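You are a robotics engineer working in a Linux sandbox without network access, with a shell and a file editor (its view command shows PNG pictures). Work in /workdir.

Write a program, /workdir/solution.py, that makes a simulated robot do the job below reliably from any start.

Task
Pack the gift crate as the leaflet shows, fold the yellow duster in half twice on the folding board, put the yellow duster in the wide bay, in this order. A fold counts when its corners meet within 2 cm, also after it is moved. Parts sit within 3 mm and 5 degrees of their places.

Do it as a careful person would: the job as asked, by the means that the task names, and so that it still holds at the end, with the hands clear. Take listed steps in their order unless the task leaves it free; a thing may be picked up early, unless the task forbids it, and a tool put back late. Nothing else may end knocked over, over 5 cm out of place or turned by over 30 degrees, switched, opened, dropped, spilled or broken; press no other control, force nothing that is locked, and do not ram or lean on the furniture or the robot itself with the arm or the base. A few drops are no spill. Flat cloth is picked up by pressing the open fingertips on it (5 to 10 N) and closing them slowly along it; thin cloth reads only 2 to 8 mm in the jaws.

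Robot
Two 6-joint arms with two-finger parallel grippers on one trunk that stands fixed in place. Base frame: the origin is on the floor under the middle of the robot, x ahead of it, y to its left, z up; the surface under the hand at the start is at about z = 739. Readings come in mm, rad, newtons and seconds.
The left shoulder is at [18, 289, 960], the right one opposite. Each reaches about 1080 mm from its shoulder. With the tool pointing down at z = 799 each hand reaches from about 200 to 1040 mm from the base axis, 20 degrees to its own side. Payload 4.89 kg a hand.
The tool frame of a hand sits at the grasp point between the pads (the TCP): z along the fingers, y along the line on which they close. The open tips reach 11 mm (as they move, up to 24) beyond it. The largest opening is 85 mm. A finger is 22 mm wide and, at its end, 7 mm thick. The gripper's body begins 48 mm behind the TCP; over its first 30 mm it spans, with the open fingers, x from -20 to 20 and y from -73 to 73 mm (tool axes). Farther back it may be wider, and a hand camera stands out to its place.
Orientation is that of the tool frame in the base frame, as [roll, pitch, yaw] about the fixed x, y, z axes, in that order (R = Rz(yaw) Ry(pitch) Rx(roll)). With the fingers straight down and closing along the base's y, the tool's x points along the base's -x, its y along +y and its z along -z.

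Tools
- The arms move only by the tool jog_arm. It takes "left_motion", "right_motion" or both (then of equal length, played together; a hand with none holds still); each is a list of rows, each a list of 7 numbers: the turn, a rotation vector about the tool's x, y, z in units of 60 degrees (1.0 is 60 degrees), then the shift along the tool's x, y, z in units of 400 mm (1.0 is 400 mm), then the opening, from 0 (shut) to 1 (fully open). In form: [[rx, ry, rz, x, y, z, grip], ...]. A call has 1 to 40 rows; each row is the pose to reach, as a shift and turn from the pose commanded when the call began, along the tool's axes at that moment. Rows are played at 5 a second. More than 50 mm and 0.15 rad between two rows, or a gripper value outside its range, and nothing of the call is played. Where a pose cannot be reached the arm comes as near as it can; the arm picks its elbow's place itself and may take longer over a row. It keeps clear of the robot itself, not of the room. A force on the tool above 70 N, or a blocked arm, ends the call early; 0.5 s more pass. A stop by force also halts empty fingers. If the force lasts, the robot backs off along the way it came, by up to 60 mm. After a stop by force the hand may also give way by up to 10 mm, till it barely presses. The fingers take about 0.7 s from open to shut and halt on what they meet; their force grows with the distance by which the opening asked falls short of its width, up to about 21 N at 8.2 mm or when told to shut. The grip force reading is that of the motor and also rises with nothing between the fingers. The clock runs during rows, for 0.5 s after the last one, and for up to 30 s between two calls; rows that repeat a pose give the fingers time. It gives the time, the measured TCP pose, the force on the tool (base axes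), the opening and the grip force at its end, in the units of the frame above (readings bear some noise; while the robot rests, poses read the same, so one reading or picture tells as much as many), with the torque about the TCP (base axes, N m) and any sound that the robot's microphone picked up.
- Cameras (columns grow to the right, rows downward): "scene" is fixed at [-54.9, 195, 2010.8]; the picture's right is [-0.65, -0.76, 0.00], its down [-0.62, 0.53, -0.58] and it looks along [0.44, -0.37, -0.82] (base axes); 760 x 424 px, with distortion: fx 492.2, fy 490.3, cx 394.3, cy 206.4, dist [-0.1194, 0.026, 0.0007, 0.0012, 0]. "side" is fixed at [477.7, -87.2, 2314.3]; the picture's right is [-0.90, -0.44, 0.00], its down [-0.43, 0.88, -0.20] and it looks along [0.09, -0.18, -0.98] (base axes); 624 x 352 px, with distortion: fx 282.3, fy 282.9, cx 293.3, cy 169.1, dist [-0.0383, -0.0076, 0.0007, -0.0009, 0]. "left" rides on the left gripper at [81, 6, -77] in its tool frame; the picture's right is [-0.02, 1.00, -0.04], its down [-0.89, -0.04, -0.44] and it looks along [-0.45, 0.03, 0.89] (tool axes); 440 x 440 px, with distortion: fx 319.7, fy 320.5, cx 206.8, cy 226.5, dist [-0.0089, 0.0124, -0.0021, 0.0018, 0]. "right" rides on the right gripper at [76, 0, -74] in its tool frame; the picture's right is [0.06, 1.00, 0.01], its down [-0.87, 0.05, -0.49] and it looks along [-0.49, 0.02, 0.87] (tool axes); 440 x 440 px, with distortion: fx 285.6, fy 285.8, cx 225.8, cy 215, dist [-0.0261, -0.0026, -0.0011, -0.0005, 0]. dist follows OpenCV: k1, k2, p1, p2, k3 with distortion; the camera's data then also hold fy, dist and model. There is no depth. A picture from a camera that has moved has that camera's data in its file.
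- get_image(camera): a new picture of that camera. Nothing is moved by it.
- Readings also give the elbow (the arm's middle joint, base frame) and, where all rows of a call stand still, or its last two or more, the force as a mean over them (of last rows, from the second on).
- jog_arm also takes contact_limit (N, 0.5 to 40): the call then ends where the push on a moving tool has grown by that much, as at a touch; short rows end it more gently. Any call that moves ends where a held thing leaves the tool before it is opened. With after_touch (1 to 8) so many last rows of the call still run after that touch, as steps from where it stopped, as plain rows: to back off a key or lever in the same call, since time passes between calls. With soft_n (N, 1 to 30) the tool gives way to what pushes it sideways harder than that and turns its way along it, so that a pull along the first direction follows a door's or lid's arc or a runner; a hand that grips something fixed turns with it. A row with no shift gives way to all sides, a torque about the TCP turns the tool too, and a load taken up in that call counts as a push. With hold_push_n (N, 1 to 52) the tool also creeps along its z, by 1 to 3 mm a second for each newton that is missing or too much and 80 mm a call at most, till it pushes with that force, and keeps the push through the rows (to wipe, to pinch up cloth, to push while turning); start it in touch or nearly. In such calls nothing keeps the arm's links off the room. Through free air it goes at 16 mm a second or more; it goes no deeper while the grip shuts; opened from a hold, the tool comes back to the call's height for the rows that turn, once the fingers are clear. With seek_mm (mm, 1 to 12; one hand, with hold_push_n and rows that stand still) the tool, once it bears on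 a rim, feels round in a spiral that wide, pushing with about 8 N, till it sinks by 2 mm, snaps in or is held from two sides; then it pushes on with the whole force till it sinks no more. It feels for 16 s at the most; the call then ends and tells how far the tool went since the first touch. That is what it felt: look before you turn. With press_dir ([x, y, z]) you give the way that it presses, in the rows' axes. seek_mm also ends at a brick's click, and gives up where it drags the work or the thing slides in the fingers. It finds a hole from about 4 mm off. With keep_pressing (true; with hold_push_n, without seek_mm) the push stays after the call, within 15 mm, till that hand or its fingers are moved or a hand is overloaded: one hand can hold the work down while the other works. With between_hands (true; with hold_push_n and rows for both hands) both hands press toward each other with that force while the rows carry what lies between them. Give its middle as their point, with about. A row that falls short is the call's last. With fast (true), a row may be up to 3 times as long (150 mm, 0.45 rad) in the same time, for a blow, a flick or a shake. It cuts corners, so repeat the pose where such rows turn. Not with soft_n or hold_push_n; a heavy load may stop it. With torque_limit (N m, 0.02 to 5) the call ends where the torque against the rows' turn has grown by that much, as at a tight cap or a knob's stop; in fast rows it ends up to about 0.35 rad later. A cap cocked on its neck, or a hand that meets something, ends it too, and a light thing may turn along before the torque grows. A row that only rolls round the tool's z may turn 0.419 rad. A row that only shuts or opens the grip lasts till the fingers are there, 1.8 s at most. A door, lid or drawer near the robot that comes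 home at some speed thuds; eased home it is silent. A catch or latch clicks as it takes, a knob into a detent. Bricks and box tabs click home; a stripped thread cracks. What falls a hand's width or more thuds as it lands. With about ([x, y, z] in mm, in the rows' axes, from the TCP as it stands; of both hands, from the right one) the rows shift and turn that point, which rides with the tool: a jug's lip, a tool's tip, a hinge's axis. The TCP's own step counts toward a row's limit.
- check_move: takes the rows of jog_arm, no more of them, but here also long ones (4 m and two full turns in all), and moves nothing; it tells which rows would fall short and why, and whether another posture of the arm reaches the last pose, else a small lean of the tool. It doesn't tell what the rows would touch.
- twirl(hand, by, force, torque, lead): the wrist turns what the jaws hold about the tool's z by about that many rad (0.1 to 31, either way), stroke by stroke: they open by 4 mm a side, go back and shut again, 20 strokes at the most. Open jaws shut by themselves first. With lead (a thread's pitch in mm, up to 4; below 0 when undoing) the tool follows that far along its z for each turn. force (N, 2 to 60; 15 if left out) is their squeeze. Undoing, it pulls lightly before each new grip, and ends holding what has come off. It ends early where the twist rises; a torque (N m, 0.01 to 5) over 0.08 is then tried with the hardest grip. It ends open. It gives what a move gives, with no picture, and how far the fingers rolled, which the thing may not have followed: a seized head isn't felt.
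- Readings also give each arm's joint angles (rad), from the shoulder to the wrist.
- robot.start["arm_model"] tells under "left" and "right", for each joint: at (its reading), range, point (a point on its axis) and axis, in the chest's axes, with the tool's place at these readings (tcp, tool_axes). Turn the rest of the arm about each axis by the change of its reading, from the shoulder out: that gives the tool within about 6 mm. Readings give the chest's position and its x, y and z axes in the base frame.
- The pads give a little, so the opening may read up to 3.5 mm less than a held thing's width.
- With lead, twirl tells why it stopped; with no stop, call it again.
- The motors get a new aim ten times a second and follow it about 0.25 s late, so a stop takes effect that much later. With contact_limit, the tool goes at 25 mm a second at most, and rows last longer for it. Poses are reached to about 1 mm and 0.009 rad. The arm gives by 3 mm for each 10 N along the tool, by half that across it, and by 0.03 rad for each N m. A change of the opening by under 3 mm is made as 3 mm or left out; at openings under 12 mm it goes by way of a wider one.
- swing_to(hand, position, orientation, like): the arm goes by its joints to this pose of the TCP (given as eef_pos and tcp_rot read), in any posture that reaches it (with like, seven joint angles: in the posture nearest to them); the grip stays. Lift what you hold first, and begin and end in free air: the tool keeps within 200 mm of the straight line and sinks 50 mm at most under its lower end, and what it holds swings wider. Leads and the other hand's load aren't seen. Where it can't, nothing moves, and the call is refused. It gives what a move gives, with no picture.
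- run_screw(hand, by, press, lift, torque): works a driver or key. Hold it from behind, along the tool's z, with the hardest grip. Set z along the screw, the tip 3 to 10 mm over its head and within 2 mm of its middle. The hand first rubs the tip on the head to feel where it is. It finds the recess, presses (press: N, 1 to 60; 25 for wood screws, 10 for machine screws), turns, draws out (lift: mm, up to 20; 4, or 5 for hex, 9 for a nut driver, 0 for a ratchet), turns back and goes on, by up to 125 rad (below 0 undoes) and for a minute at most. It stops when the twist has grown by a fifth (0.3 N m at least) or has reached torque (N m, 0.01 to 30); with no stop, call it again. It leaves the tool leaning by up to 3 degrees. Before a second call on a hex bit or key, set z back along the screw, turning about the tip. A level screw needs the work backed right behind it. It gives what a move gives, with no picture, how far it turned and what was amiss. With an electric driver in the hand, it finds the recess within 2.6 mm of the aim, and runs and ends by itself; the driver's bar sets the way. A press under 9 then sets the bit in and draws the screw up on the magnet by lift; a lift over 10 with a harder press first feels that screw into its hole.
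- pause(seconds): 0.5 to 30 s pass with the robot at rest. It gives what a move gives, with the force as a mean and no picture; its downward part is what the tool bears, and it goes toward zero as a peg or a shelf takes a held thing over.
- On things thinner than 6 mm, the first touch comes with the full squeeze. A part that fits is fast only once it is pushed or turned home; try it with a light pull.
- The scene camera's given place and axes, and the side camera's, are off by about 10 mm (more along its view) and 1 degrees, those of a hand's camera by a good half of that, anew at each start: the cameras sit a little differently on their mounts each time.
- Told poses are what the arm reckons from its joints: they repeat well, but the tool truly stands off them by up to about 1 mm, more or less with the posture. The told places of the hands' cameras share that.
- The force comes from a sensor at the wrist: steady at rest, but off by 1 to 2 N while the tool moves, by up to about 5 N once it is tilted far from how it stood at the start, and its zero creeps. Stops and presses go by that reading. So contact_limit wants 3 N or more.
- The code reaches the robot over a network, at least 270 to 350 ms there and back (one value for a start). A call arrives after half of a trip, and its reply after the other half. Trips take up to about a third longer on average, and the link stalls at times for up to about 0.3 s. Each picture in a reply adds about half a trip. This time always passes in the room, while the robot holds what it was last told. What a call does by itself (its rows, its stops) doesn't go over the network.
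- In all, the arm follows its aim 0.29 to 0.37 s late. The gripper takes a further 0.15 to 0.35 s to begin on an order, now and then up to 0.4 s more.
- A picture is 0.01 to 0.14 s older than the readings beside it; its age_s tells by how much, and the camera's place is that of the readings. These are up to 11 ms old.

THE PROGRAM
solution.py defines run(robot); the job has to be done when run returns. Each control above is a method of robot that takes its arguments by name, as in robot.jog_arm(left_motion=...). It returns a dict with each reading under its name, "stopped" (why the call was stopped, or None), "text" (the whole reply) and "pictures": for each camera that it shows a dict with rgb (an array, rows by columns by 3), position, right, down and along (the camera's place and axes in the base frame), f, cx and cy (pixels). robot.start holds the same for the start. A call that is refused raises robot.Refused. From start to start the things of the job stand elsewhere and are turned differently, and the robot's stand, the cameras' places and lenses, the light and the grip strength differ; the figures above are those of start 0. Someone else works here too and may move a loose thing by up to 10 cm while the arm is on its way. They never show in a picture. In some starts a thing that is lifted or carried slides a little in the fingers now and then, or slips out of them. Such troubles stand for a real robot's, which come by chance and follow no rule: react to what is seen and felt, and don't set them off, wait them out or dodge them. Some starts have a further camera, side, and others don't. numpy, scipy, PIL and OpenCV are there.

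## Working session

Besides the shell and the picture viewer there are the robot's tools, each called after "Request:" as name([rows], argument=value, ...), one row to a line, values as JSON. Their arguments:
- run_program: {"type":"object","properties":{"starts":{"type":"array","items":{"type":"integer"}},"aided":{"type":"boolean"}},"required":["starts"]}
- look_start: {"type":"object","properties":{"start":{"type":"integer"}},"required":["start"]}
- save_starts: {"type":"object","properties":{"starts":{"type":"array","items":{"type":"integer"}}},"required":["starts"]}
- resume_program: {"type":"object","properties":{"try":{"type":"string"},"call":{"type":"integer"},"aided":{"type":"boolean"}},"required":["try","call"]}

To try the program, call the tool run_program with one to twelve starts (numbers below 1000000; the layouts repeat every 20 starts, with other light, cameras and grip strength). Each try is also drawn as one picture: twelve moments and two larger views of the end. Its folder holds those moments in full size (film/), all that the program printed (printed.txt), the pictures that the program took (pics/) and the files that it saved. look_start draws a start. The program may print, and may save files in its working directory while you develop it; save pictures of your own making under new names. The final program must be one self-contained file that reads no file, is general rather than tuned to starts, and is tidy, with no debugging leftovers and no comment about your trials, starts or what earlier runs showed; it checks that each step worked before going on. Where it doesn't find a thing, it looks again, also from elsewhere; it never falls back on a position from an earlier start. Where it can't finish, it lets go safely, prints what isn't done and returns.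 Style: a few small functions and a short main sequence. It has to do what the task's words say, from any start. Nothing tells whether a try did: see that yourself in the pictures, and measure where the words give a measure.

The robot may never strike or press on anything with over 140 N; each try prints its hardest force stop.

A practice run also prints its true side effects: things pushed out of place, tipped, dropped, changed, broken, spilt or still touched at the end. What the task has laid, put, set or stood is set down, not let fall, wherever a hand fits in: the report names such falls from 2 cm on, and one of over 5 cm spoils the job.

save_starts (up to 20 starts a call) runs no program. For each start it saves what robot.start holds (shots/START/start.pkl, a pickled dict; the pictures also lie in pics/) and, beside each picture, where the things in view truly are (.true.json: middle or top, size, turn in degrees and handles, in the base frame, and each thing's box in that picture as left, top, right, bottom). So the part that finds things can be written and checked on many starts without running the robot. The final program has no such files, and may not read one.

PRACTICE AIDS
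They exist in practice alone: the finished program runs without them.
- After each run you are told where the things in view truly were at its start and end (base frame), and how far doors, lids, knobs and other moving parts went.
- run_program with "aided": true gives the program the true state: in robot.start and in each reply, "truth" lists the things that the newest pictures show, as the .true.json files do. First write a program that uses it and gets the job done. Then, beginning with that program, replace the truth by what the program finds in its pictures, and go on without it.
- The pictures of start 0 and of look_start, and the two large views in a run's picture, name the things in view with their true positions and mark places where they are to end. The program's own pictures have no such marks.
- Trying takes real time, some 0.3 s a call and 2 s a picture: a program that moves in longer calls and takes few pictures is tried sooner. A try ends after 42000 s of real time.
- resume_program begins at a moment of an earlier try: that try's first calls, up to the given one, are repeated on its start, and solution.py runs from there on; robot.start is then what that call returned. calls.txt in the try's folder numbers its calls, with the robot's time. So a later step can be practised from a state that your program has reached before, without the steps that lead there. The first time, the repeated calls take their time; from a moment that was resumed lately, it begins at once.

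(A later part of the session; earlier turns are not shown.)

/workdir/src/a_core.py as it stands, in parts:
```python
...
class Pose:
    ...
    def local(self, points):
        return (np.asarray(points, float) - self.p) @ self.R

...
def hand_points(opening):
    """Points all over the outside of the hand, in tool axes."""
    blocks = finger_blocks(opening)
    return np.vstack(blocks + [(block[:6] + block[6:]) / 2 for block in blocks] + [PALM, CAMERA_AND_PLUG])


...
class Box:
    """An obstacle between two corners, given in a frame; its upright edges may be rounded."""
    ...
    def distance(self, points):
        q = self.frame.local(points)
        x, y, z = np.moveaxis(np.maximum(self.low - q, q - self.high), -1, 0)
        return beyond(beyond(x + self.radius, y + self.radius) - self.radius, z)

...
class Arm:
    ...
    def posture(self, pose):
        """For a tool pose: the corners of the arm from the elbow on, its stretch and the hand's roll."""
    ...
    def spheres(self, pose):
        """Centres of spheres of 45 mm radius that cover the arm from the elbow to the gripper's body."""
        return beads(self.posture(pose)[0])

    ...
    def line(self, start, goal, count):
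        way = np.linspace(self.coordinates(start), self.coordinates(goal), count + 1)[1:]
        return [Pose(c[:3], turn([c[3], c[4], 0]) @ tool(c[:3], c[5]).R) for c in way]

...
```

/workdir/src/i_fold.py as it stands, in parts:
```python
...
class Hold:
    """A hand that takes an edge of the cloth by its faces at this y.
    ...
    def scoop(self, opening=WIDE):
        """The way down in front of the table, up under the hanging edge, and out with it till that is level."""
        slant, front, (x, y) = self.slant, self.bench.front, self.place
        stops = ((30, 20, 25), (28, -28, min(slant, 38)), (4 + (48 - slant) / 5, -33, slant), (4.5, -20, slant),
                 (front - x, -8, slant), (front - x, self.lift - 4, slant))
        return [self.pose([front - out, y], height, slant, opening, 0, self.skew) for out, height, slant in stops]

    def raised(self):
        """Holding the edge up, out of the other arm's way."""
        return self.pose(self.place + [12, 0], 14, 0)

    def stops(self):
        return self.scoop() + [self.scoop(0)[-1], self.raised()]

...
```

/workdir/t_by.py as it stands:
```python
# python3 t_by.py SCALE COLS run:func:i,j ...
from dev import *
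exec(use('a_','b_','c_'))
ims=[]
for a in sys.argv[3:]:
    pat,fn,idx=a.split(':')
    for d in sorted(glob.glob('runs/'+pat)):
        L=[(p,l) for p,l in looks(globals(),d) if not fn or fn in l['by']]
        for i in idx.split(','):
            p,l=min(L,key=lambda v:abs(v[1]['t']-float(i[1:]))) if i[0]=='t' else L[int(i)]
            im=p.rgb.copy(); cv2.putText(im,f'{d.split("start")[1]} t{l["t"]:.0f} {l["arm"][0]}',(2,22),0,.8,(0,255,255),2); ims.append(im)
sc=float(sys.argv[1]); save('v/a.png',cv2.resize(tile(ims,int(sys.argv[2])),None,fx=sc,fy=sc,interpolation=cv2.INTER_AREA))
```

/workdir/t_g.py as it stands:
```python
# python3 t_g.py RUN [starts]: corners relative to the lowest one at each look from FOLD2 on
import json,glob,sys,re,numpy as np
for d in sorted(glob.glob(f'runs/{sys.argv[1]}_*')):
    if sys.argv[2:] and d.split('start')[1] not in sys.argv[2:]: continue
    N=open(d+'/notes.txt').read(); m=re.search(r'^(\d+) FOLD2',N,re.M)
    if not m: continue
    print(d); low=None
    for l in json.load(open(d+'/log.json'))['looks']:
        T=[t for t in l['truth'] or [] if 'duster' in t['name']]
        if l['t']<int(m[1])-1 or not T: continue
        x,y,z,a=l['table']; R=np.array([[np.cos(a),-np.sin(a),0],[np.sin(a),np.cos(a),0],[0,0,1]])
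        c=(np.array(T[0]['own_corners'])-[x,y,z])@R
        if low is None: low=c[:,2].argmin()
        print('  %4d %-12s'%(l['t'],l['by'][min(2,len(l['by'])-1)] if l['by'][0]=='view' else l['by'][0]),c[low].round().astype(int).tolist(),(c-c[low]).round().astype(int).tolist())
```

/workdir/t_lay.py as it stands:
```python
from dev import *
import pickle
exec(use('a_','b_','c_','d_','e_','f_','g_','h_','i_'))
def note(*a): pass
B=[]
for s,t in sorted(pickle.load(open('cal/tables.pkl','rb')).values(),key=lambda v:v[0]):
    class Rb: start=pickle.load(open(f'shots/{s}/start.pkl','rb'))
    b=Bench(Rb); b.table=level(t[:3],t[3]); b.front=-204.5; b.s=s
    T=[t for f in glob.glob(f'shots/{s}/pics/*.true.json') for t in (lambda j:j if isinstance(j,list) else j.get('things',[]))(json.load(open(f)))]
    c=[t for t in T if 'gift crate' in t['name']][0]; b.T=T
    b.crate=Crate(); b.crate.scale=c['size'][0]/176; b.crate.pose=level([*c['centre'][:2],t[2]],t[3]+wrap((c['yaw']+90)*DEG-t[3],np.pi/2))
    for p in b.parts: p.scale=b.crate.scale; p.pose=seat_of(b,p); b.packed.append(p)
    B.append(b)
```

View /workdir/v/a.png

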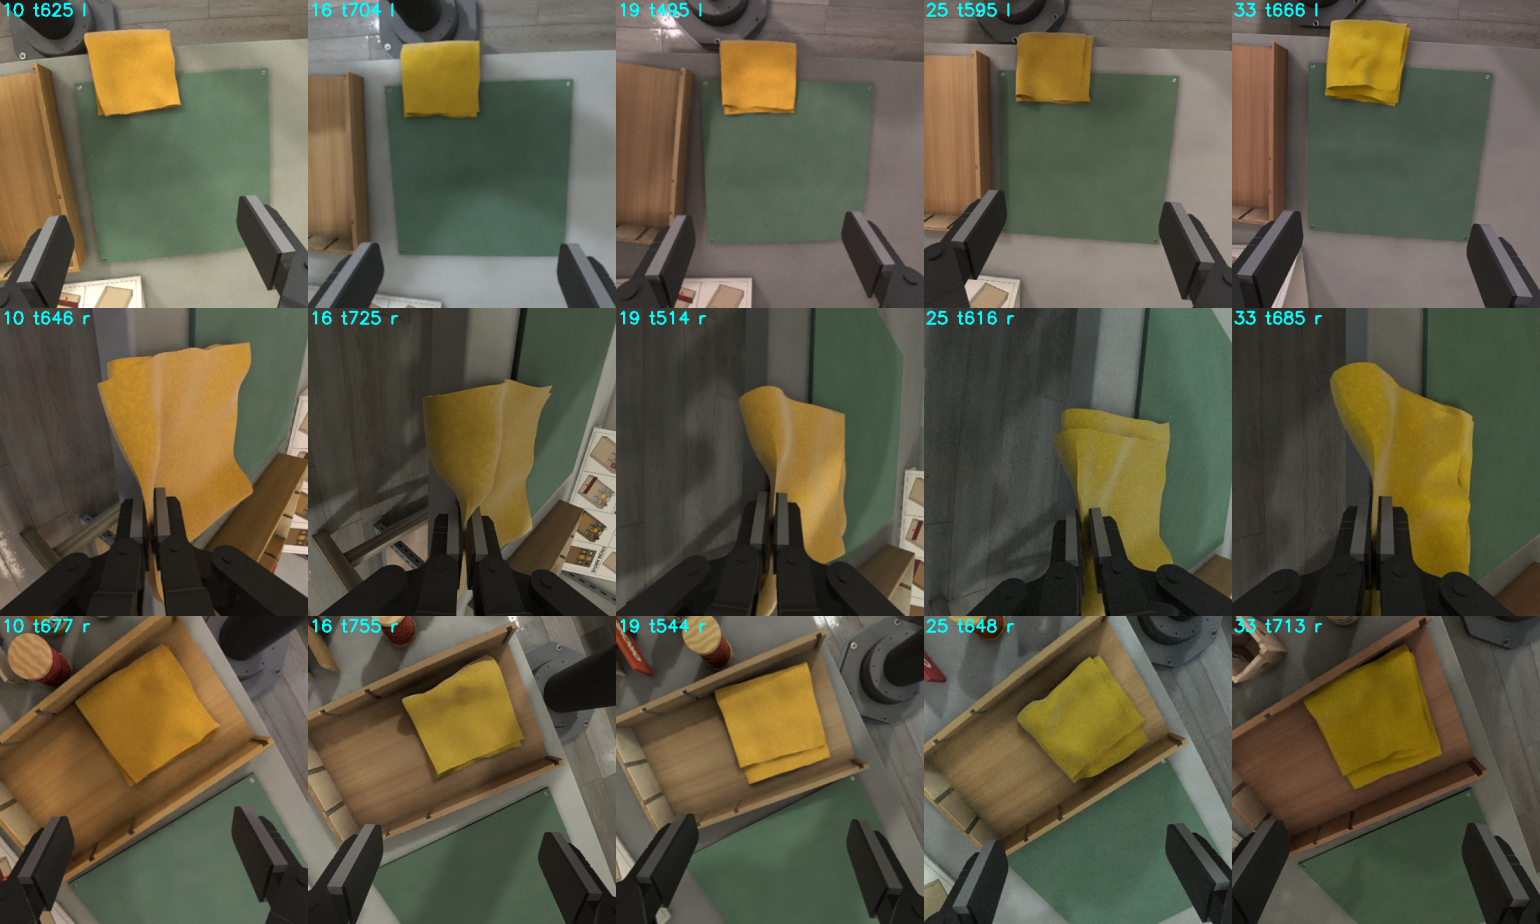

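```bash
cd /workdir; for s in 10 8 2; do echo $s; grep -E ' edge | over |load' runs/069_start$s/notes.txt | grep -A2 ' edge ' | grep -v '^--' | head -9 | cut -c1-150; done; python3 t_by.py 0.8 4 '069_start10:see_duster:t310,t333,t356,t377' '069_start8:see_duster:t372,t400,t425' '069_start32:see_duster:t225' '069_start2:see_duster:t255,t278,t302' '069_start32:see_duster:t263'
```

```text
10
312 edge [-169.82   13.92] -1
322   load 1 [13.  0.]
333 over [35. 17.] [248, 260, 254, 237, 356, 348] [[-219, -114, -21], [-216, 133, 3], [38, 133, 6], [17, -126, 6]]
333 edge [-230.19   21.41] -4
345   load 2 [13.  2.]
356 over [30. 13.] [247, 260, 253, 241, 361, 348] [[-219, -117, -16], [-212, 130, 3], [42, 131, 6], [21, -129, 6]]
356 edge [-225.47   19.06] -4
366   load 1 [14.  0.]
377 over [27. 15.] [246, 260, 254, 244, 363, 347] [[-219, -115, -12], [-215, 131, 3], [40, 140, 6], [25, -120, 6]]
8
371 edge [-171.95   42.24] -3
388   load 4 [12.  1.]
400 over [25. 19.] [249, 260, 256, 251, 366, 352] [[-223, -98, -13], [-220, 151, 0], [36, 161, 6], [27, -99, 6]]
400 edge [-227.71   36.62] -1
413   load 2 [14. -1.]
425 over [36.  6.] [243, 260, 255, 241, 354, 352] [[-222, -77, -29], [-204, 164, 1], [50, 147, 6], [15, -111, 6]]
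425 edge [-225.1    49.42] -6
438   load 2 [13.  2.]
450 over [38.  6.] [244, 261, 257, 239, 353, 353] [[-223, -75, -30], [-206, 166, 1], [50, 147, 6], [12, -112, 6]]
2
256 edge [-168.11  -12.31] 0
266   load 1 [12.  1.]
278 over [32. 51.] [236, 227, 253, 258, 352, 338] [[20, -142, 6], [-214, -143, -29], [-224, 110, -29], [0, 116, 6]]
278 edge [-247.34  -32.21] 4
291   load 3 [15.  3.]
302 over [28. 43.] [240, 235, 253, 258, 354, 344] [[24, -138, 6], [-214, -141, -27], [-225, 112, -29], [8, 119, 6]]
302 edge [-241.6   -24.97] 3
312   load 1 [12. -0.]
324 over [34. 37.] [236, 234, 255, 259, 361, 334] [[16, -148, 6], [-216, -127, -30], [-219, 126, 0], [15, 112, 6]]
```

View /workdir/v/a.png

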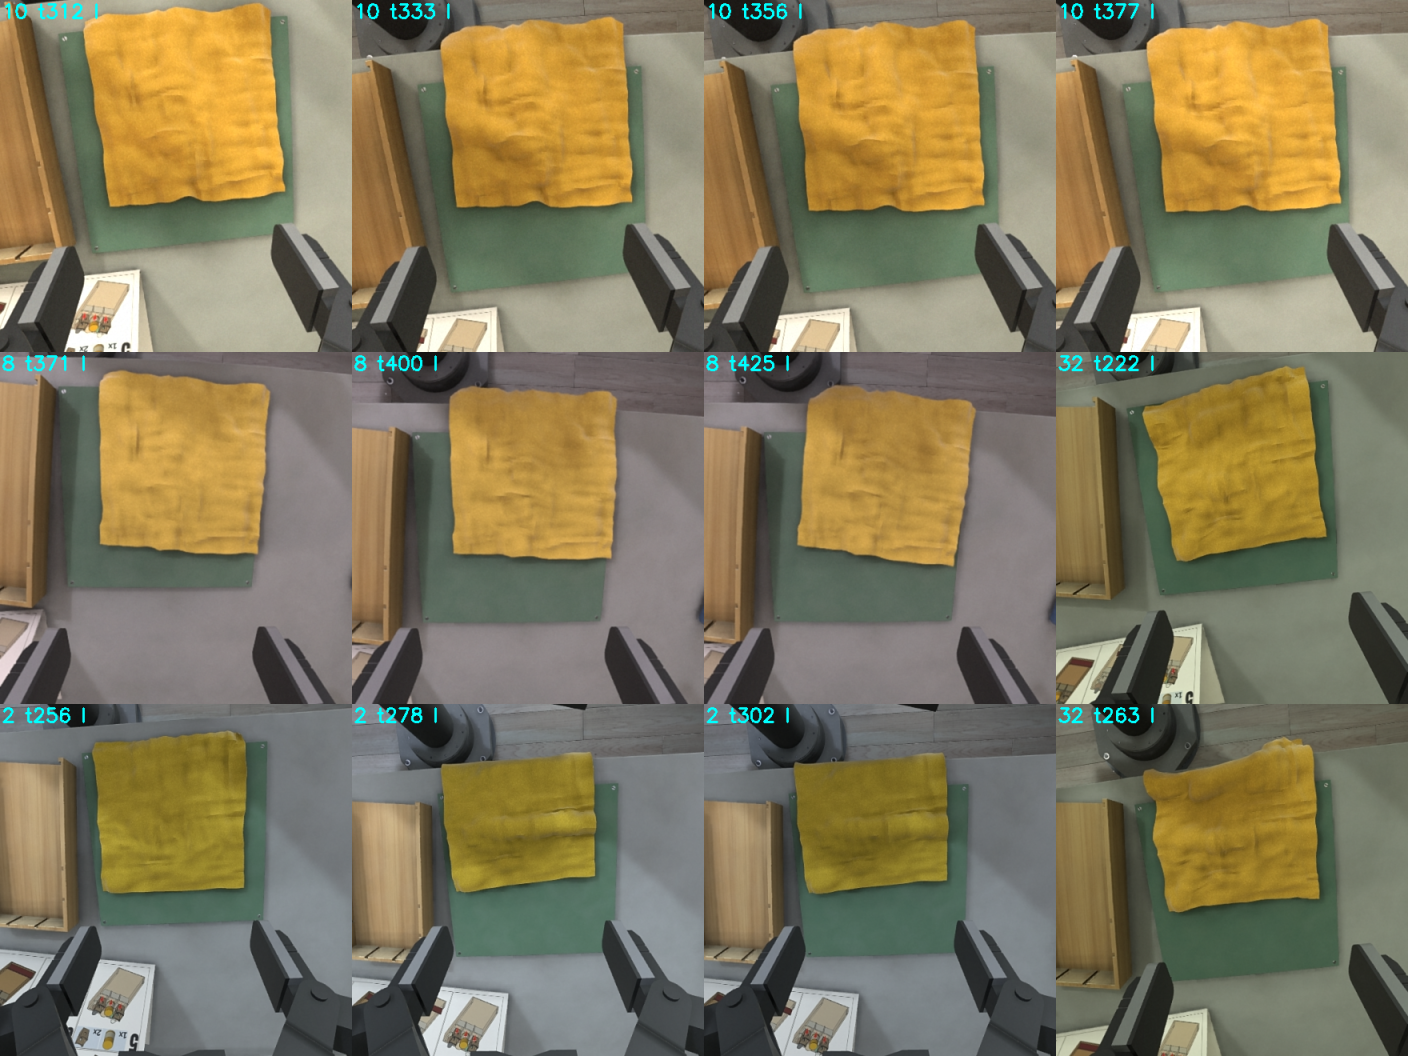

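```bash
cd /workdir; cat > t_e6.py <<'EOF'
from t_lay import *
for b in sorted(B,key=lambda b:b.s%20):
    R=b.right
    D={t['name']+str(round(t['centre'][0])):b.table.local(t['centre']).round() for t in b.T if 'centre' in t and ('oil' in t['name'] or 'seedling' in t['name'])}
    box=Box(b.table,[b.front,-700,0],[200,-375,88]); out=[]
    for y in (-90,-50,20):
      for l,k,s in ((0,0,48),(30,0,48),(30,15,40),(45,15,48),(45,30,48)):
        h=Hold(b,R,y,16,l,k,s); out.append(int(min(box.distance(R.spheres(p)).min() for p in h.stops())))
    print(b.s%20,[v[:2].astype(int).tolist() for v in D.values()],out)
EOF
python3 t_e6.py
```

```text
0 [[8, -621], [-47, -450], [-101, -534]] [163, 64, 71, 35, 40, 198, 85, 102, 45, 63, 249, 147, 162, 84, 84]
1 [[-138, -458], [-52, -570], [-67, -489]] [163, 75, 75, 51, 53, 197, 88, 102, 50, 65, 261, 145, 161, 84, 84]
2 [[-139, -459], [-21, -597], [-144, -561]] [163, 63, 70, 31, 37, 196, 85, 102, 44, 63, 196, 143, 161, 85, 85]
3 [[-161, -449], [-17, -588], [-159, -516]] [164, 57, 70, 21, 31, 200, 85, 105, 45, 65, 236, 148, 164, 86, 86]
4 [[-105, -417], [-12, -614], [-24, -443]] [164, 57, 70, 23, 32, 201, 85, 105, 45, 65, 253, 152, 164, 86, 86]
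5 [[-75, -627], [74, -633], [-149, -436]] [163, 72, 74, 44, 48, 197, 88, 102, 48, 64, 228, 145, 162, 84, 84]
6 [[-132, -477], [-68, -555], [97, -637]] [163, 61, 70, 32, 36, 200, 84, 103, 44, 63, 258, 149, 163, 84, 84]
7 [[-142, -418], [-42, -610], [-74, -512]] [163, 62, 70, 34, 38, 199, 85, 102, 44, 63, 256, 148, 162, 84, 84]
8 [[-169, -512], [-33, -598], [-44, -510]] [164, 78, 77, 52, 55, 197, 90, 102, 52, 66, 244, 144, 161, 84, 84]
9 [[-155, -469], [-40, -583], [-108, -581]] [166, 86, 82, 61, 64, 198, 95, 104, 58, 71, 248, 144, 161, 84, 84]
10 [[25, -634], [91, -626], [-129, -562]] [173, 55, 78, 17, 36, 204, 93, 117, 56, 61, 235, 149, 171, 94, 94]
11 [[-113, -422], [-52, -511], [-134, -609]] [169, 54, 73, 13, 30, 207, 88, 111, 51, 65, 267, 159, 166, 88, 88]
12 [[-193, -393], [-133, -444], [-22, -524]] [163, 69, 73, 40, 44, 197, 87, 101, 46, 63, 211, 145, 162, 84, 84]
13 [[-128, -618], [-176, -538], [-23, -441]] [165, 80, 79, 53, 56, 198, 92, 103, 53, 67, 213, 144, 161, 84, 84]
14 [[-163, -612], [-42, -614], [-44, -528]] [163, 68, 72, 39, 44, 197, 86, 101, 46, 63, 234, 146, 162, 84, 84]
15 [[-161, -577], [-19, -618], [-47, -425]] [163, 64, 71, 37, 40, 198, 85, 102, 45, 63, 256, 148, 162, 84, 84]
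16 [[239, -568], [-28, -540], [-108, -544]] [164, 58, 70, 28, 34, 202, 85, 104, 44, 64, 267, 152, 163, 85, 85]
17 [[-166, -405], [-5, -615], [-39, -560]] [164, 82, 80, 60, 62, 197, 92, 103, 55, 68, 262, 144, 161, 84, 84]
18 [[-81, -437], [77, -640], [-56, -536]] [165, 84, 81, 59, 61, 197, 93, 103, 56, 69, 253, 144, 161, 84, 84]
19 [[-45, -480], [70, -624], [-96, -555]] [164, 83, 80, 59, 61, 197, 92, 103, 56, 69, 260, 144, 161, 84, 84]
```

```bash
cd /workdir && cat > t_e6.py <<'EOF'
from t_lay import *
b=[b for b in B if b.s%20==12][0]; R=b.right
t=[t for t in b.T if 'oil' in t['name']][0]; print(t['size'],b.table.local(t['centre']))
box=Box(b.table,[-193-16,-393-16,0],[-193+16,-393+16,t['size'][2]],16)
h=Hold(b,R,-56,28,45,30,48)
for p in h.stops()+R.line(h.raised(),h.scoop(0)[-1],7):
    S=R.spheres(p); d=box.distance(S); print(round(d.min()),d.argmin(),len(S),b.table.local(S[d.argmin()]).round(),b.table.local(R.posture(p)[0][[1,3,5]]).round().astype(int).tolist(),round(box.distance(p(hand_points(72))).min()))
EOF
python3 t_e6.py; grep -n -B3 -A6 'blocked' runs/069_start32/notes.txt | cut -c1-200
```

```text
[38.0, 38.0, 90.0] [-192.57 -393.02   44.  ]
149 14 36 [-210. -305.  220.] [[-222, -296, 220], [-325, -211, 220], [-269, -143, 267]] 254
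83 14 36 [-242. -321.  132.] [[-254, -312, 132], [-360, -229, 132], [-313, -169, 197]] 247
64 14 36 [-244. -331.   90.] [[-256, -321, 90], [-360, -238, 90], [-320, -187, 166]] 240
66 14 36 [-244. -331.  103.] [[-256, -321, 103], [-361, -238, 103], [-320, -187, 179]] 240
73 14 36 [-249. -330.  115.] [[-261, -321, 115], [-366, -238, 115], [-326, -187, 191]] 240
77 14 36 [-249. -330.  127.] [[-261, -321, 127], [-366, -238, 127], [-326, -187, 203]] 240
77 14 36 [-272. -346.  106.] [[-284, -337, 106], [-390, -256, 106], [-351, -204, 182]] 227
68 16 36 [-186. -382.  158.] [[-177, -393, 158], [-265, -293, 158], [-202, -238, 213]] 219
64 12 36 [-192. -387.  154.] [[-192, -387, 154], [-283, -289, 154], [-224, -234, 213]] 220
59 14 36 [-198. -391.  149.] [[-208, -380, 149], [-302, -284, 149], [-246, -230, 212]] 221
53 14 36 [-213. -383.  143.] [[-224, -373, 143], [-320, -279, 143], [-268, -225, 209]] 222
51 14 36 [-228. -375.  135.] [[-239, -365, 135], [-338, -274, 135], [-289, -221, 204]] 222
55 14 36 [-243. -366.  127.] [[-255, -356, 127], [-356, -268, 127], [-310, -215, 198]] 224
64 14 36 [-258. -356.  117.] [[-269, -347, 117], [-373, -262, 117], [-331, -210, 191]] 225
77 14 36 [-272. -346.  106.] [[-284, -337, 106], [-390, -256, 106], [-351, -204, 182]] 227
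82-540 hold right -56 45 30 48 0
83-550 took 0.0 [241, 245, 252, 256, 357, 346] [[18, -97, 5], [-221, -82, -23], [-218, 170, -26], [25, 160, 6]]
84-550 PUT BACK
85:554 !! right stopped in row 13 (right hand): the arm was blocked (forearm on something outside); the commanded pose is now the measured one [15.99  5.94 21.63] insist put_back
86-556 >> heard: thud
87-568   see 0.86 [242. 268.] 1.003 -2 [239 254 228 256]
88-568 edge [-232.44   39.65] -2
89-577   load 1 [15.  0.]
90-584 !! left stopped in row 2 (left hand): the held thing left the tool; the commanded pose is now the measured one [-0.1 -0.3 -3.6] insist slide
91-589   see 0.85 [239. 266.] 1.02 -1 [228 253 231 258]
```

```bash
cd /workdir && cat src/d_things.py src/f_pack.py
```

```text
# ---------------------------------------------------------------- the crate and its parts

def merge(samples):
    """The mean of several pictures' values, each where it has a clear view."""
    total = sum(values * clear[..., None] for values, clear in samples)
    return total / np.maximum(sum(clear for _, clear in samples), 1)[..., None]


def shade(tone):
    """Brightness, red and blue."""
    return np.concatenate([tone[..., 1:2], chroma(tone)], -1)


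def from_above(pictures, points):
    """Per point of a level grid: the way its edges run, as a vector of twice their angle, and its shade."""
    samples = []
    for picture in pictures:
        tone, clear = picture.sample(points)
        dx, dy = np.gradient(cv2.GaussianBlur(tone, (0, 0), 0.8), axis=(0, 1))
        xx, yy, xy = (dx * dx).sum(-1), (dy * dy).sum(-1), (dx * dy).sum(-1)
        run = np.stack([yy - xx, -2 * xy], -1) / (xx + yy + 0.004)[..., None]
        samples.append((np.concatenate([run, shade(tone - picture.owner.grey)], -1), clear))
    return np.float32(merge(samples))


def gather(image, cells, weights=1.0):
    """Per cell of the image: the weighted mean of the cells at these offsets from it."""
    cells = np.round(cells).astype(int)
    reach = np.abs(cells).max(0)
    kernel = np.zeros(2 * reach + 1, np.float32)
    np.add.at(kernel, tuple((cells + reach).T), weights / len(cells))
    return cv2.filter2D(image, -1, kernel, borderType=cv2.BORDER_CONSTANT)


def ring(radius, z, count=24):
    return np.array([radius * heading(angle) + z * UP for angle in np.arange(count) * 2 * np.pi / count])


class Thing:
    """An upright thing. Its measures hold for scale 1, in a frame under the middle of its foot.

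    Each kind gives rims (its level outlines), patches (points, their shade, and the leeway of that),
    blocks (the arguments of Boxes; so many of them are hollow) and edges(eye). A part also gives its height,
    the lowest point that fingertips may reach on it, its width there, and the turns in degrees at which it can be gripped and at which it fits.
    """
    pose, scale, patches, bands, hollow = None, 1.0, (), (), 0

    def solids(self, pose=None):
        return [Box(pose or self.pose, *(self.scale * np.array(v) for v in block)) for block in self.blocks]

    def spot(self, pictures, area, half_size, yaws, scales=None, cell=1.0, taken=()):
        """Look for the best match round the origin of the frame that it would stand on. Returns how good it is."""
        margin = 1.15 * np.linalg.norm(self.rims[0][..., :2], axis=-1).max() + 8
        grid = sheet(*(np.arange(-half - margin, half + margin, cell) for half in half_size))
        heights = {points[..., 2].max() for points in self.rims + [patch[0] for patch in self.patches]}
        layers = {z: from_above(pictures, area(grid + self.scale * z * UP)) for z in heights}
        free = (np.abs(grid[..., :2]) <= half_size).all(-1)
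        for box in taken:
            free &= box.distance(area(grid + 20 * UP)) > 8
        best = -np.inf
        for yaw, scale in itertools.product(yaws, [self.scale] if scales is None else scales):
            to_cells = turn(UP * yaw * DEG)[:2].T * scale / cell
            score = np.where(free, 0.0, -9.0)
            for rim in self.rims:
                middles, angle = rim.mean(1) @ to_cells, 2 * bearing(((rim[:, 1] - rim[:, 0]) @ to_cells).T)
                for k, weights in enumerate((np.cos(angle), np.sin(angle))):
                    score = score + gather(layers[rim[0, 0, 2]][..., k], middles, weights) / len(self.rims)
            for points, colour, leeway in self.patches:
                miss = (gather(layers[points[0, 2]][..., 2:], points @ to_cells) - colour) / leeway
                score = score - 0.05 * np.minimum((miss ** 2).sum(-1), 12)
            for points, weight in self.bands:
                score = score + weight * gather(layers[points[0, 2]][..., 2], points @ to_cells)
            if score.max() > best:
                best, self.scale = score.max(), scale
                self.pose = area @ level(grid.reshape(-1, 3)[score.argmax()], yaw * DEG)
        return best

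    def fit(self, pictures, others=(), lift=1e-4, growth=1e-6):
        """Refine the pose by the edges in the pictures. Returns the share of them that was found."""
        def edges(x, picture):
            return (self.pose @ level(x[:3], x[3]))((self.scale + x[4]) * shapes[picture])

        shapes = {picture: self.edges(self.pose.local(picture.pose.p) / self.scale) for picture in pictures}
        solids = self.solids()[self.hollow:] + [box for other in others for box in other.solids()]
        x, share = fit_edges(pictures, edges, [3, 3, lift, 0.05, growth], (6, 4, 3, 2), solids)
        self.pose, self.scale = self.pose @ level(x[:3], x[3]), self.scale + x[4]
        return share


class Crate(Thing):
    """Its x runs from the open front to the back wall."""
    name = "gift crate"
    LENGTH, WIDTH, WALL, RIM, FLOOR = 151.0, 87.9, 7.35, 46.5, 5.5
    SIDE_GROOVES, BACK_GROOVES, GROOVE = (88.3, 30.7, -141.5), (27.8, -27.8), 3.25

    def __init__(self):
        x, y = self.LENGTH, self.WIDTH
        back, side = x - self.WALL, y - self.WALL
        self.outer = np.array([[-x, y, 0], [x, y, 0], [x, -y, 0], [-x, -y, 0]])
        self.inner = np.array([[-x, -side, 0], [back, -side, 0], [back, side, 0], [-x, side, 0]])
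        self.tops = []
        self.add_top(np.vstack([self.outer, self.inner]) + self.RIM * UP)
        self.blocks = [([-x, side, 0], [x, y, self.RIM]), ([-x, -y, 0], [x, -side, self.RIM]),
                       ([back, -y, 0], [x, y, self.RIM]), ([-x, -y, 0], [x, y, self.FLOOR])]
        lips = [-self.GROOVE, self.GROOVE]
        self.lips = np.vstack([lattice(np.add.outer(self.SIDE_GROOVES, lips).flat, [-side, side], [0]),
                               lattice([back], np.add.outer(self.BACK_GROOVES, lips).flat, [0])])

    def add_top(self, outline):
        """Count the top of a wall or of a fitted board among the lines that the crate is known by."""
        self.tops.append(outline)
        self.rims = [np.vstack([pieces(top, 2, closed=True) for top in self.tops])]

    def edges(self, eye):
        sill = self.inner[[0, 3]] + self.FLOOR * UP * (eye[0] > -self.LENGTH)
        grooves = [pieces([lip + 10 * UP, lip + self.RIM * UP], 9) for lip in self.lips]
        return np.vstack([*(pieces(top, closed=True) for top in self.tops), pieces(sill), *grooves])

    def bulk(self):
        reach = self.scale * np.array([self.LENGTH + 7, self.WIDTH + 7, self.RIM + 4])
        return Box(self.pose, reach * [-1, -1, 0], reach)

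    def bay(self):
        """The frame on the floor in the middle of the wide bay."""
        return self.pose @ Pose(self.scale * np.array([np.mean(self.SIDE_GROOVES[1:]), 0, self.FLOOR]))


class Slat(Thing):
    """A divider or the name board, standing on its edge along its x. Slots open downward."""
    height, width = 39.0, 5.25

    def __init__(self, name, length, colour, leeway, slots=()):
        self.name, self.slots = name, slots
        self.turns, self.grip_turns = (0,) if slots else (0, 180), (0, 180)
        self.hold = [31.5 if slots else 0, 0, 12.5]
        self.top = rectangle(length / 2, self.width / 2, self.height)
        outline = pieces(self.top, 1, closed=True)
        self.rims = [outline, outline, np.vstack([pieces(self.top[[0, 3]], 1), pieces(self.top[[1, 2]], 1)])]
        self.patches = [(lattice(np.arange(-length / 2, length / 2), [0], [self.height]), colour, leeway)]
        self.blocks = [(self.top[2] * [1, 1, 0], self.top[0])]

    def edges(self, eye):
        uprights = [pieces([corner, corner - 30 * UP], 6) for corner in self.top]
        return np.vstack([pieces(self.top, closed=True), *uprights])

    def slot_contrast(self, pictures, others):
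        """How much more its face shows slots where they should be than where they would be if it were turned round."""
        samples = []
        for picture in pictures:
            eye = unit(self.pose.local(picture.pose.p))[1]
            xs = np.add.outer(np.outer([1, -1], self.slots), [-5.5, 0, 5.5]).ravel()
            points = self.pose(self.scale * lattice(xs, [np.sign(eye) * 3], range(9, 18))).reshape(len(xs), -1, 3)
            tone, clear = picture.sample(points)
            for box in (box for other in others for box in other.solids()):
                clear &= ~box.hides(points, picture.pose.p)
            samples.append((tone - picture.owner.grey, clear & (abs(eye) > 0.3)))
        beside, at, beyond_it = np.moveaxis(shade(merge(samples)).mean(1).reshape(2, -1, 3, 3), 2, 0)
        depth = ((at - beside) * (at - beyond_it)).sum((1, 2))
        return depth[0] - depth[1]


class Round(Thing):
    """A bottle, spool or jar, as drums (radius, from, to) stacked from the top down."""
    turns = grip_turns = range(0, 360, 15)

    def __init__(self, name, drums, patches):
        self.name, self.drums, self.patches = name, drums, patches
        radius, _, self.height = drums[0]
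        self.width, self.hold = 2 * radius, [0, 0, max(self.height - 20, 43.5)]
        self.rims = [pieces(ring(radius, self.height), 1, closed=True)]
        self.blocks = [([-r, -r, low], [r, r, high], r) for r, low, high in drums]

    def edges(self, eye):
        lines = [pieces(ring(self.width / 2, self.height), closed=True)]
        for (radius, low, high), side in itertools.product(self.drums, (1, -1)):
            flank = radius * heading(bearing(eye) + side * np.arccos(radius / max(np.hypot(*eye[:2]), radius)))
            lines.append(pieces([flank + low * UP, flank + high * UP], 8))
        return np.vstack(lines)


class Pot(Thing):
    """A square pot that narrows toward its foot; its corners stand a little above its rim."""
    name = "seedling pot"
    turns = grip_turns = range(0, 360, 90)
    hollow = 1
    height, width, hold = 62.0, 43.5, [0, 0, 43.5]
    rims = [pieces(rectangle(half, half, 57.5), 1, closed=True) for half in (21.6, 18.2)]
    patches = [(ring(9, 57.5), [-0.72, 0.15, -0.15], [0.4, 0.08, 0.12])]
    bands = [(pieces(rectangle(half, half, 57.5), 1, closed=True)[:, 0], weight)
             for half, weight in ((16.5, -0.35), (19.9, 0.5), (23.3, -0.15))]
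    blocks = [([-22, -22, 45], [22, 22, 62]), ([-17, -17, 0], [17, 17, 45])]

    def edges(self, eye):
        rim = [pieces([[half, -12, 57.5], [half, 12, 57.5]], 6) for half in (21.6, 18.2)]
        side = np.vstack(rim + [pieces([[17.5, 17.5, 5], [21.4, 21.4, 55]], 10)])
        return np.vstack([level([0, 0, 0], angle * DEG)(side) for angle in self.turns])


def kit():
    """The parts in the leaflet's order, each with its place in the crate: x, y and turn in degrees."""
    long = ("long divider", 165, [0.22, 0.06, -0.08], [0.35, 0.07, 0.12])
    short = ("short divider", 123, [-0.24, 0.21, -0.2], [0.35, 0.09, 0.15], (-53.7, 3.8))
    bottle = [(11.05, 70, 86.8), (18.3, 0, 55)]
    feed = [(ring(6, 86.8), [0.65, 0, 0.05], [0.35, 0.08, 0.15]), (ring(16, 57), [-0.2, -0.3, -0.1], [0.6, 0.2, 0.2])]
    oil = [(ring(6, 86.8), [-0.43, 0, 0.08], [0.4, 0.08, 0.13]), (ring(16, 57), [-0.7, 0.25, -0.15], [0.4, 0.15, 0.2])]
    spool = [(ring(14, 62.6), [0.32, 0.17, -0.26], [0.35, 0.09, 0.16])]
    wax = [(ring(14, 60.7), [0.38, 0.19, -0.85], [0.35, 0.12, 0.3])]
    return {Slat(*long): (88.3, 0, 90), Slat(*long): (30.7, 0, 90),
            Slat(*short): (84.4, 27.8, 0), Slat(*short): (84.4, -27.8, 0),
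            Round("twine spool", [(20.75, 0, 62.6)], spool): (117.3, 0, 0),
            Round("feed bottle", bottle, feed): (117.3, 55.5, 0),
            Round("oil bottle", bottle, oil): (117.3, -55.5, 0),
            Pot(): (59.5, 55.5, 0), Pot(): (59.5, -55.5, 0),
            Round("wax jar", [(21.65, 0, 60.7)], wax): (59.5, 0, 0),
            Slat("name board", 165, [-0.6, 0.72, 0], [0.35, 0.2, 0.3]): (-141.5, 0, 90)}


# ---------------------------------------------------------------- finding the parts

CLEAR_MATCH, FAINT_MATCH = 0.38, 0.2
RACK_FLOOR = 5.0


def find_crate(bench, pictures):
    crate = Crate()
    area, yaws, scales = bench.table @ level([-10, -285, 0]), np.arange(-24, 25, 1.5), np.arange(0.9, 1.15, 0.02)
    crate.spot(pictures[::2], area, (120, 110), yaws, scales, cell=2)
    scales = crate.scale + np.arange(-0.02, 0.021, 0.008)
    if crate.spot(pictures[1::2], crate.pose, (8, 8), np.arange(-1.5, 2, 0.5), scales) < CLEAR_MATCH:
        raise Failed("the crate is not to be seen")
    crate.fit(pictures, lift=3, growth=0.02)
    return crate


def spot_part(bench, part, pictures):
    """Look for a part in pictures of the rack or the table. Tells whether it is there."""
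    others = bench.others(part)
    taken = [bench.crate.bulk()] + [box for other in others for box in other.solids()]
    ground = bench.table + UP * (bench.crate.pose.p[2] - bench.table.p[2])
    if isinstance(part, Slat):
        area, half_size, yaws = level([*RACK_AREA[:2], RACK_FLOOR * part.scale]), (105, 50), range(82, 99)
    else:
        area, half_size, yaws = level([45, -515, 0]), (245, 165), range(0, 90, 4) if isinstance(part, Pot) else [0]
    score = part.spot(pictures, ground @ area, half_size, yaws, taken=taken)
    note("spot", part.name, round(score, 2))
    if score < CLEAR_MATCH:
        part.pose = None
        return False
    part.fit(pictures, others)
    return True


def take_stock(bench):
    """Look all round, set the cameras right and find the crate and its parts."""
    pictures, around, rack = find_table(bench), {}, []
    bench.park(bench.right)
    for arm in bench.arms:
        around[arm] = circle_crate(bench, arm)
        pictures += around[arm] + bench.views(arm, LEAFLET_AREA, [(260, -arm.side * 20, 45)])
        rack += bench.views(arm, RACK_AREA, [(260, 0, 35), (260, -arm.side * 45, 20), (300, 0, 5)])
    goods = view_goods(bench, 0)
    calibrate(bench.arms, pictures + rack + goods)
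    bench.table = fit_board(pictures[:9], bench.table)
    for arm in bench.arms:
        arm.grey = table_grey(around[arm], bench.table)
    bench.crate = find_crate(bench, around[bench.left] + around[bench.right])
    for part in bench.parts:
        part.scale = bench.crate.scale
        spot_part(bench, part, rack if isinstance(part, Slat) else goods)
    for part in bench.parts:
        if part.pose and isinstance(part, Slat) and part.slots:
            face_right_way(bench, part, rack)


def view_goods(bench, turned):
    near = [(350, turned + yaw, slant) for yaw, slant in ((0, 0), (60, 20), (-60, 20), (0, 25))]
    far = [(350, turned - 30, 35), (350, turned, 45)]
    return bench.views(bench.right, GOODS_AREA, near) + bench.views(bench.right, [130, -610, 35], far)


def face_right_way(bench, slat, pictures):
    """Tell by its slots which way round a divider stands."""
    for direction in ((240, 0, 38), (220, 15, 30), (220, -15, 45), None):
        contrast = slat.slot_contrast(pictures, bench.others(slat)) if pictures else 0
        note("slots", round(contrast, 2))
        if abs(contrast) > 0.05:
            slat.pose = slat.pose @ level([0, 0, 0], np.pi * (contrast < 0))
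            return
        pictures = direction and bench.views(bench.right, bench.table.local(slat.pose(15 * UP)), [direction])
    raise Failed(f"the slots of the {slat.name} are not to be seen")


def search(bench, part):
    """Find a part that is not where it was last seen."""
    for turned in (0, 25, -25):
        if isinstance(part, Slat):
            pictures = bench.views(bench.right, RACK_AREA, [(280, turned, 35), (280, turned + 45, 20), (320, 0, 5)])
        else:
            pictures = view_goods(bench, turned)
        if spot_part(bench, part, pictures):
            if isinstance(part, Slat) and part.slots:
                face_right_way(bench, part, pictures)
            return
    raise Failed(f"the {part.name} is not to be found")


def confirm(bench, part, pictures):
    """Refine a part's pose in close pictures. Tells whether it is still there."""
    before = part.pose
    score = part.spot(pictures, part.pose, (10, 10), [0] if isinstance(part, Round) else range(-6, 7))
    share = part.fit(pictures, bench.others(part), lift=0.3 if len(pictures) > 1 else 1e-4)
    note("confirm", "%.2f %.2f" % (score, share), before.local(part.pose.p).round(1), err(part))
    if score < FAINT_MATCH:
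        part.pose = None
    return part.pose is not None


def track_crate(bench, arm, picture, leeway=0.0):
    """Follow the crate and what is in it, once it is off by the leeway. Tells whether the picture was enough."""
    crate, before = bench.crate, bench.crate.pose
    share = crate.fit([picture], bench.others(crate), lift=0.3)
    shift = np.linalg.norm(crate.pose.p - before.p)
    note("crate", "%.2f" % share, before.local(crate.pose.p).round(1), err(crate))
    steady = share > 0.35 and shift < 4
    if not steady:
        ahead = bench.ahead(arm, before.p)
        pictures = bench.views(arm, bench.table.local(before.p), [(400, ahead + yaw, 10, 180) for yaw in (-40, 40, 0)])
        if crate.spot(pictures, before, (120, 120), np.arange(-30, 31, 1.5), cell=2) < FAINT_MATCH:
            raise Failed("the crate is not to be seen")
        crate.spot(pictures, crate.pose, (4, 4), np.arange(-1.5, 2, 0.5))
        crate.fit(pictures)
        note("REFOUND crate", err(crate))
    elif shift < leeway:
        crate.pose = before
    for part in bench.packed:
        part.pose = crate.pose @ before.inverse() @ part.pose
    return steady


def close_view(bench, arm, part, like):
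    """Pictures, one or none, from close above a part, with the hand turned as in the pose given."""
    yaw = (bearing(-like.R[:, 0]) - bench.table.yaw) / DEG
    return bench.views(arm, bench.table.local(part.pose(part.scale * part.height * UP)), [(220, yaw, 0)])


# ---------------------------------------------------------------- packing

def clearance(pose, opening, obstacles):
    """How far the hand stays from the obstacles on its way straight down to the pose."""
    points = pose(hand_points(opening)) + np.arange(0, 61, 12)[:, None, None] * UP
    return min(box.distance(points).min() for box in obstacles)


def grip_on(part, pitch):
    """The tool's pose in the frame of a part that it holds as deeply as it may."""
    depth = part.scale * (part.height - part.hold[2])
    pose = tool(part.scale * np.array(part.hold) + depth / 2 * UP, 0, pitch * DEG)
    past_middle = (depth / 2 - 11 * abs(np.sin(pitch * DEG))) / np.cos(pitch * DEG)
    return pose @ Pose([0, 0, past_middle - tip_reach(part.scale * part.width)])


def best_stance(bench, arm, part, frames, pitch, opening):
    """Of several frames of the part, the one in which this grip is easiest, and how easy."""
    obstacles = [box for other in bench.others(part) for box in other.solids()]
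    stances = [(-np.inf, None)]
    for frame in frames:
        pose = frame @ grip_on(part, pitch)
        over = bench.aloft(pose, carrying_height(part))
        if arm.reaches(pose) and arm.reaches(over):
            room, gap = min(bench.room(arm, pose), bench.room(arm, over)), clearance(pose, opening, obstacles)
            if room > 22 and gap > 0:
                _, stretch, roll = arm.posture(pose)
                strain = abs(roll) + max(stretch - 760, 0) / 20
                stances.append((2 * min(gap, 5) + min(room, 60) / 10 - strain, frame))
    return max(stances, key=lambda stance: stance[0])


def carrying_height(part):
    return part.scale * (105 + part.hold[2]) + 10


def openings(part):
    """The jaws' opening to take a part and to let go of it."""
    width = part.scale * part.width
    return width + 16, max(width + 5, 15)


def plan_transfer(bench, part, goal, arms=None):
    """The arm and its poses to take the part and to set it at the goal, or None."""
    best = (-np.inf, None)
    for arm, pitch in itertools.product(arms or bench.arms, range(-40, 41, 10)):
        for grip_turns in [part.grip_turns] if len(part.turns) > 1 else zip(part.grip_turns):
            frames = ([pose @ level([0, 0, 0], angle * DEG) for angle in grip_turns] for pose in (part.pose, goal))
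            (ease, start), (more, end) = (best_stance(bench, arm, part, choice, pitch, opening)
                                          for choice, opening in zip(frames, openings(part)))
            ease += more - (pitch / 14) ** 2 - 2 * bench.parked(arm)
            if ease > best[0]:
                best = ease, (arm, start @ grip_on(part, pitch), end @ grip_on(part, pitch))
    return best[1]


def seat_of(bench, part):
    x, y, angle = bench.parts[part]
    return bench.crate.pose @ level(bench.crate.scale * np.array([x, y, Crate.FLOOR]), angle * DEG)


def pick_up(bench, part, arm, grip):
    """Look at the part and take it with the grip that is given in its frame. Tells whether the jaws hold it."""
    start = part.pose @ grip
    pictures = close_view(bench, arm, part, start)
    bench.travel(arm, bench.aloft(start, 105), FULL_OPENING, 105)
    if not confirm(bench, part, [arm.look()]) or not confirm(bench, part, pictures + [arm.picture]):
        return False
    arm.move(arm.pose, opening=openings(part)[0])
    stopped = arm.move(part.pose @ grip, step=5, contact_limit=7)
    if not stopped:
        arm.move(arm.pose, opening=0)
    note("grip", stopped, arm.width, inhand(part, arm, grip))
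    if stopped or abs(arm.width + 0.5 - part.scale * part.width) > 3:
        withdraw(bench, arm, openings(part)[0])
        return False
    arm.load = [box.corners() for box in part.solids(grip.inverse())]
    part.pose = None
    arm.move(arm.pose + 20 * UP, step=8)
    return True


def withdraw(bench, arm, opening):
    arm.load = []
    arm.move(arm.pose, opening=opening)
    arm.move(arm.pose, arm.pose + 25 * UP, step=12)
    arm.move(bench.aloft(arm.pose, 105))
    arm.move(arm.pose, opening=FULL_OPENING)


def touch_down(arm, pose, limit):
    """Go down to the pose till something bears. Returns how far above the pose that was."""
    if arm.pose.p[2] < pose.p[2] + 14 or not arm.move(pose + 8 * UP, step=4, contact_limit=limit):
        arm.move(pose + -4 * UP, step=3, contact_limit=limit)
    return arm.pose.p[2] - pose.p[2]


def sway(arm, pose, width):
    """Rock the two ends of a board from side to side, each at its own pace, while bearing down lightly."""
    beat = np.r_[np.linspace(0, 1, 33), 1, 1]
    near, far = (width * np.sin(2 * np.pi * swings * beat) for swings in (4, 3))
    arm.play([level(pose.p + pose.R[:, 1] * (a + b) / 2 - depth * UP, (a - b) / 160) @ Pose(np.zeros(3), pose.R)
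              for a, b, depth in zip(near, far, 5 * beat)], contact_limit=14)


def board_load(arm):
    """The upward force on the held board, and the force at one of its ends that would tilt it as hard."""
    return np.array([arm.force[2], arm.torque @ arm.pose.R[:, 1] / 80])


def slot_in(slat, arm, pose):
    """Lower a board into its grooves, feeling for them at the rim. Tells whether it went all the way in."""
    free, rim = board_load(arm), slat.scale * (Crate.RIM - Crate.FLOOR)
    for width, along in ((1.5, 0), (3, 0), (2, 3), (2, -3), (4, 0)):
        aim = pose + along * unit(np.cross(pose.R[:, 1], UP))
        arm.move(aim + (arm.pose.p[2] - pose.p[2]) * UP, aim + (rim - 1) * UP, step=4, contact_limit=4)
        entry = arm.pose.p[2] - pose.p[2]
        sway(arm, arm.pose, width)
        note("  load", round(entry - rim, 1), board_load(arm) - free)
        if np.abs(board_load(arm) - free).max() < 2.5:
            return entry - touch_down(arm, Pose([*arm.pose.p[:2], pose.p[2]], pose.R), 7) > 0.8 * rim
        note("down", round(entry, 1))
        arm.move(arm.pose + 10 * UP, step=4)
    return False


def set_in_bay(bench, part, arm, grip):
    """Stand the held part in the wide bay, where it can be taken afresh."""
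    bay = bench.crate.bay() @ Pose([-8, 0, 0])
    for frame in (bay @ level([0, 0, 0], angle * DEG) for angle in part.grip_turns):
        over = bench.aloft(frame @ grip, carrying_height(part))
        if arm.reaches(frame @ grip) and bench.route(arm, arm.pose, over, carrying_height(part)):
            bench.travel(arm, over, None, carrying_height(part), SLOW)
            if touch_down(arm, frame @ grip, 15) > 3:
                arm.move(arm.pose, opening=part.scale * part.width + 7)
                touch_down(arm, frame @ grip + 4 * UP, 8)
                arm.move(arm.pose, opening=0)
            part.pose = frame
            return withdraw(bench, arm, openings(part)[0])
    raise Failed(f"the {part.name} cannot be set down")


def bring_over(bench, part, arm, grip, seated):
    """Carry the part to just over its place; seated is the tool's pose there. Tells whether it is still held."""
    high, low = carrying_height(part), part.scale * (Crate.RIM - Crate.FLOOR + 20) * UP
    aside, sightings = [25 * (seated.p[0] < 0), 0, 0], 0  # keeps the crate's front in view
    for _ in range(6):
        end = bench.crate.pose @ (seated + aside)
        stopped = bench.travel(arm, end + low if sightings else bench.aloft(end, high), None, high, SLOW)
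        arm.look()
        note("held", arm.width, inhand(part, arm, grip))
        if stopped or arm.width < 2:
            return False
        steady = track_crate(bench, arm, arm.picture, leeway=0 if isinstance(part, Slat) else 2.5)
        sightings = sightings + 1 if steady else 0
        if sightings == 2:
            return not arm.move(*[bench.crate.pose @ seated + low] * 3, step=10)
    raise Failed("the crate does not keep still")


def press_home(bench, slat, arm):
    """Press on a board with the shut fingers, which also tells how high it stands."""
    top = slat.pose(slat.scale * np.array([slat.hold[0], 0, slat.height]))
    lowest = arm.pose([np.clip(-110 * arm.pose.R[2, 0], -11, 11), 0, tip_reach(0)])
    over, touching = arm.pose, arm.pose + (top - lowest)
    arm.move(over, opening=0)
    slat.pose = slat.pose + touch_down(arm, touching, 8) * UP
    arm.move(over)
    arm.move(over, opening=FULL_OPENING)


def is_seated(bench, part, arm):
    """Check a part against its place: a board by touch, and goods from above."""
    if isinstance(part, Slat):
        press_home(bench, part, arm)
    pictures = close_view(bench, arm, part, arm.pose) or [arm.look()]
    track_crate(bench, arm, pictures[0])
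    if isinstance(part, Slat):
        note("SET", part.name, seat_err(part))
        note("home", round(seat_of(bench, part).local(part.pose.p)[2], 1))
        return abs(seat_of(bench, part).local(part.pose.p)[2]) < 3.2
    if not confirm(bench, part, pictures):
        return False
    off = seat_of(bench, part).inverse() @ part.pose
    askew = 0 if isinstance(part, Round) else abs(wrap(off.yaw, np.pi / 2)) / DEG
    note("SET", part.name, off.p[:2].round(1), round(askew, 1), seat_err(part))
    return np.hypot(*off.p[:2]) < 2.0 and askew < 3.5


def transfer(bench, part):
    """Take the part from where it was last seen and set it in its place. Tells whether it sits there."""
    plan = plan_transfer(bench, part, seat_of(bench, part))
    if plan is None:
        raise Failed(f"no hand gets at the {part.name}")
    arm, start, end = plan
    grip, seated = part.pose.inverse() @ start, bench.crate.pose.inverse() @ end
    note("PLAN", part.name, arm.name, round(np.arcsin(-start.R[2, 0]) / DEG))
    if not pick_up(bench, part, arm, grip):
        return False
    if not bring_over(bench, part, arm, grip, seated):
        note("LOST")
        withdraw(bench, arm, FULL_OPENING)
        return False
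    end = bench.crate.pose @ seated
    if not (slot_in(part, arm, end) if isinstance(part, Slat) else touch_down(arm, end, 5) < 25):
        note("BLOCKED", inhand(part, arm, grip))
        arm.move(end + 70 * UP, step=8)
        set_in_bay(bench, part, arm, grip)
        return False
    note("down", round(arm.pose.p[2] - end.p[2], 1), inhand(part, arm, grip))
    part.pose = bench.crate.pose @ seated @ grip.inverse()
    withdraw(bench, arm, openings(part)[1])
    return is_seated(bench, part, arm)


def pack(bench, part):
    for _ in range(6):
        if part.pose is None:
            search(bench, part)
        if transfer(bench, part):
            bench.packed.append(part)
            part.pose = seat_of(bench, part)
            if isinstance(part, Slat):
                bench.crate.add_top(bench.crate.pose.local(part.pose(part.scale * part.top)) / part.scale)
            return
    raise Failed(f"the {part.name} does not go in")
```

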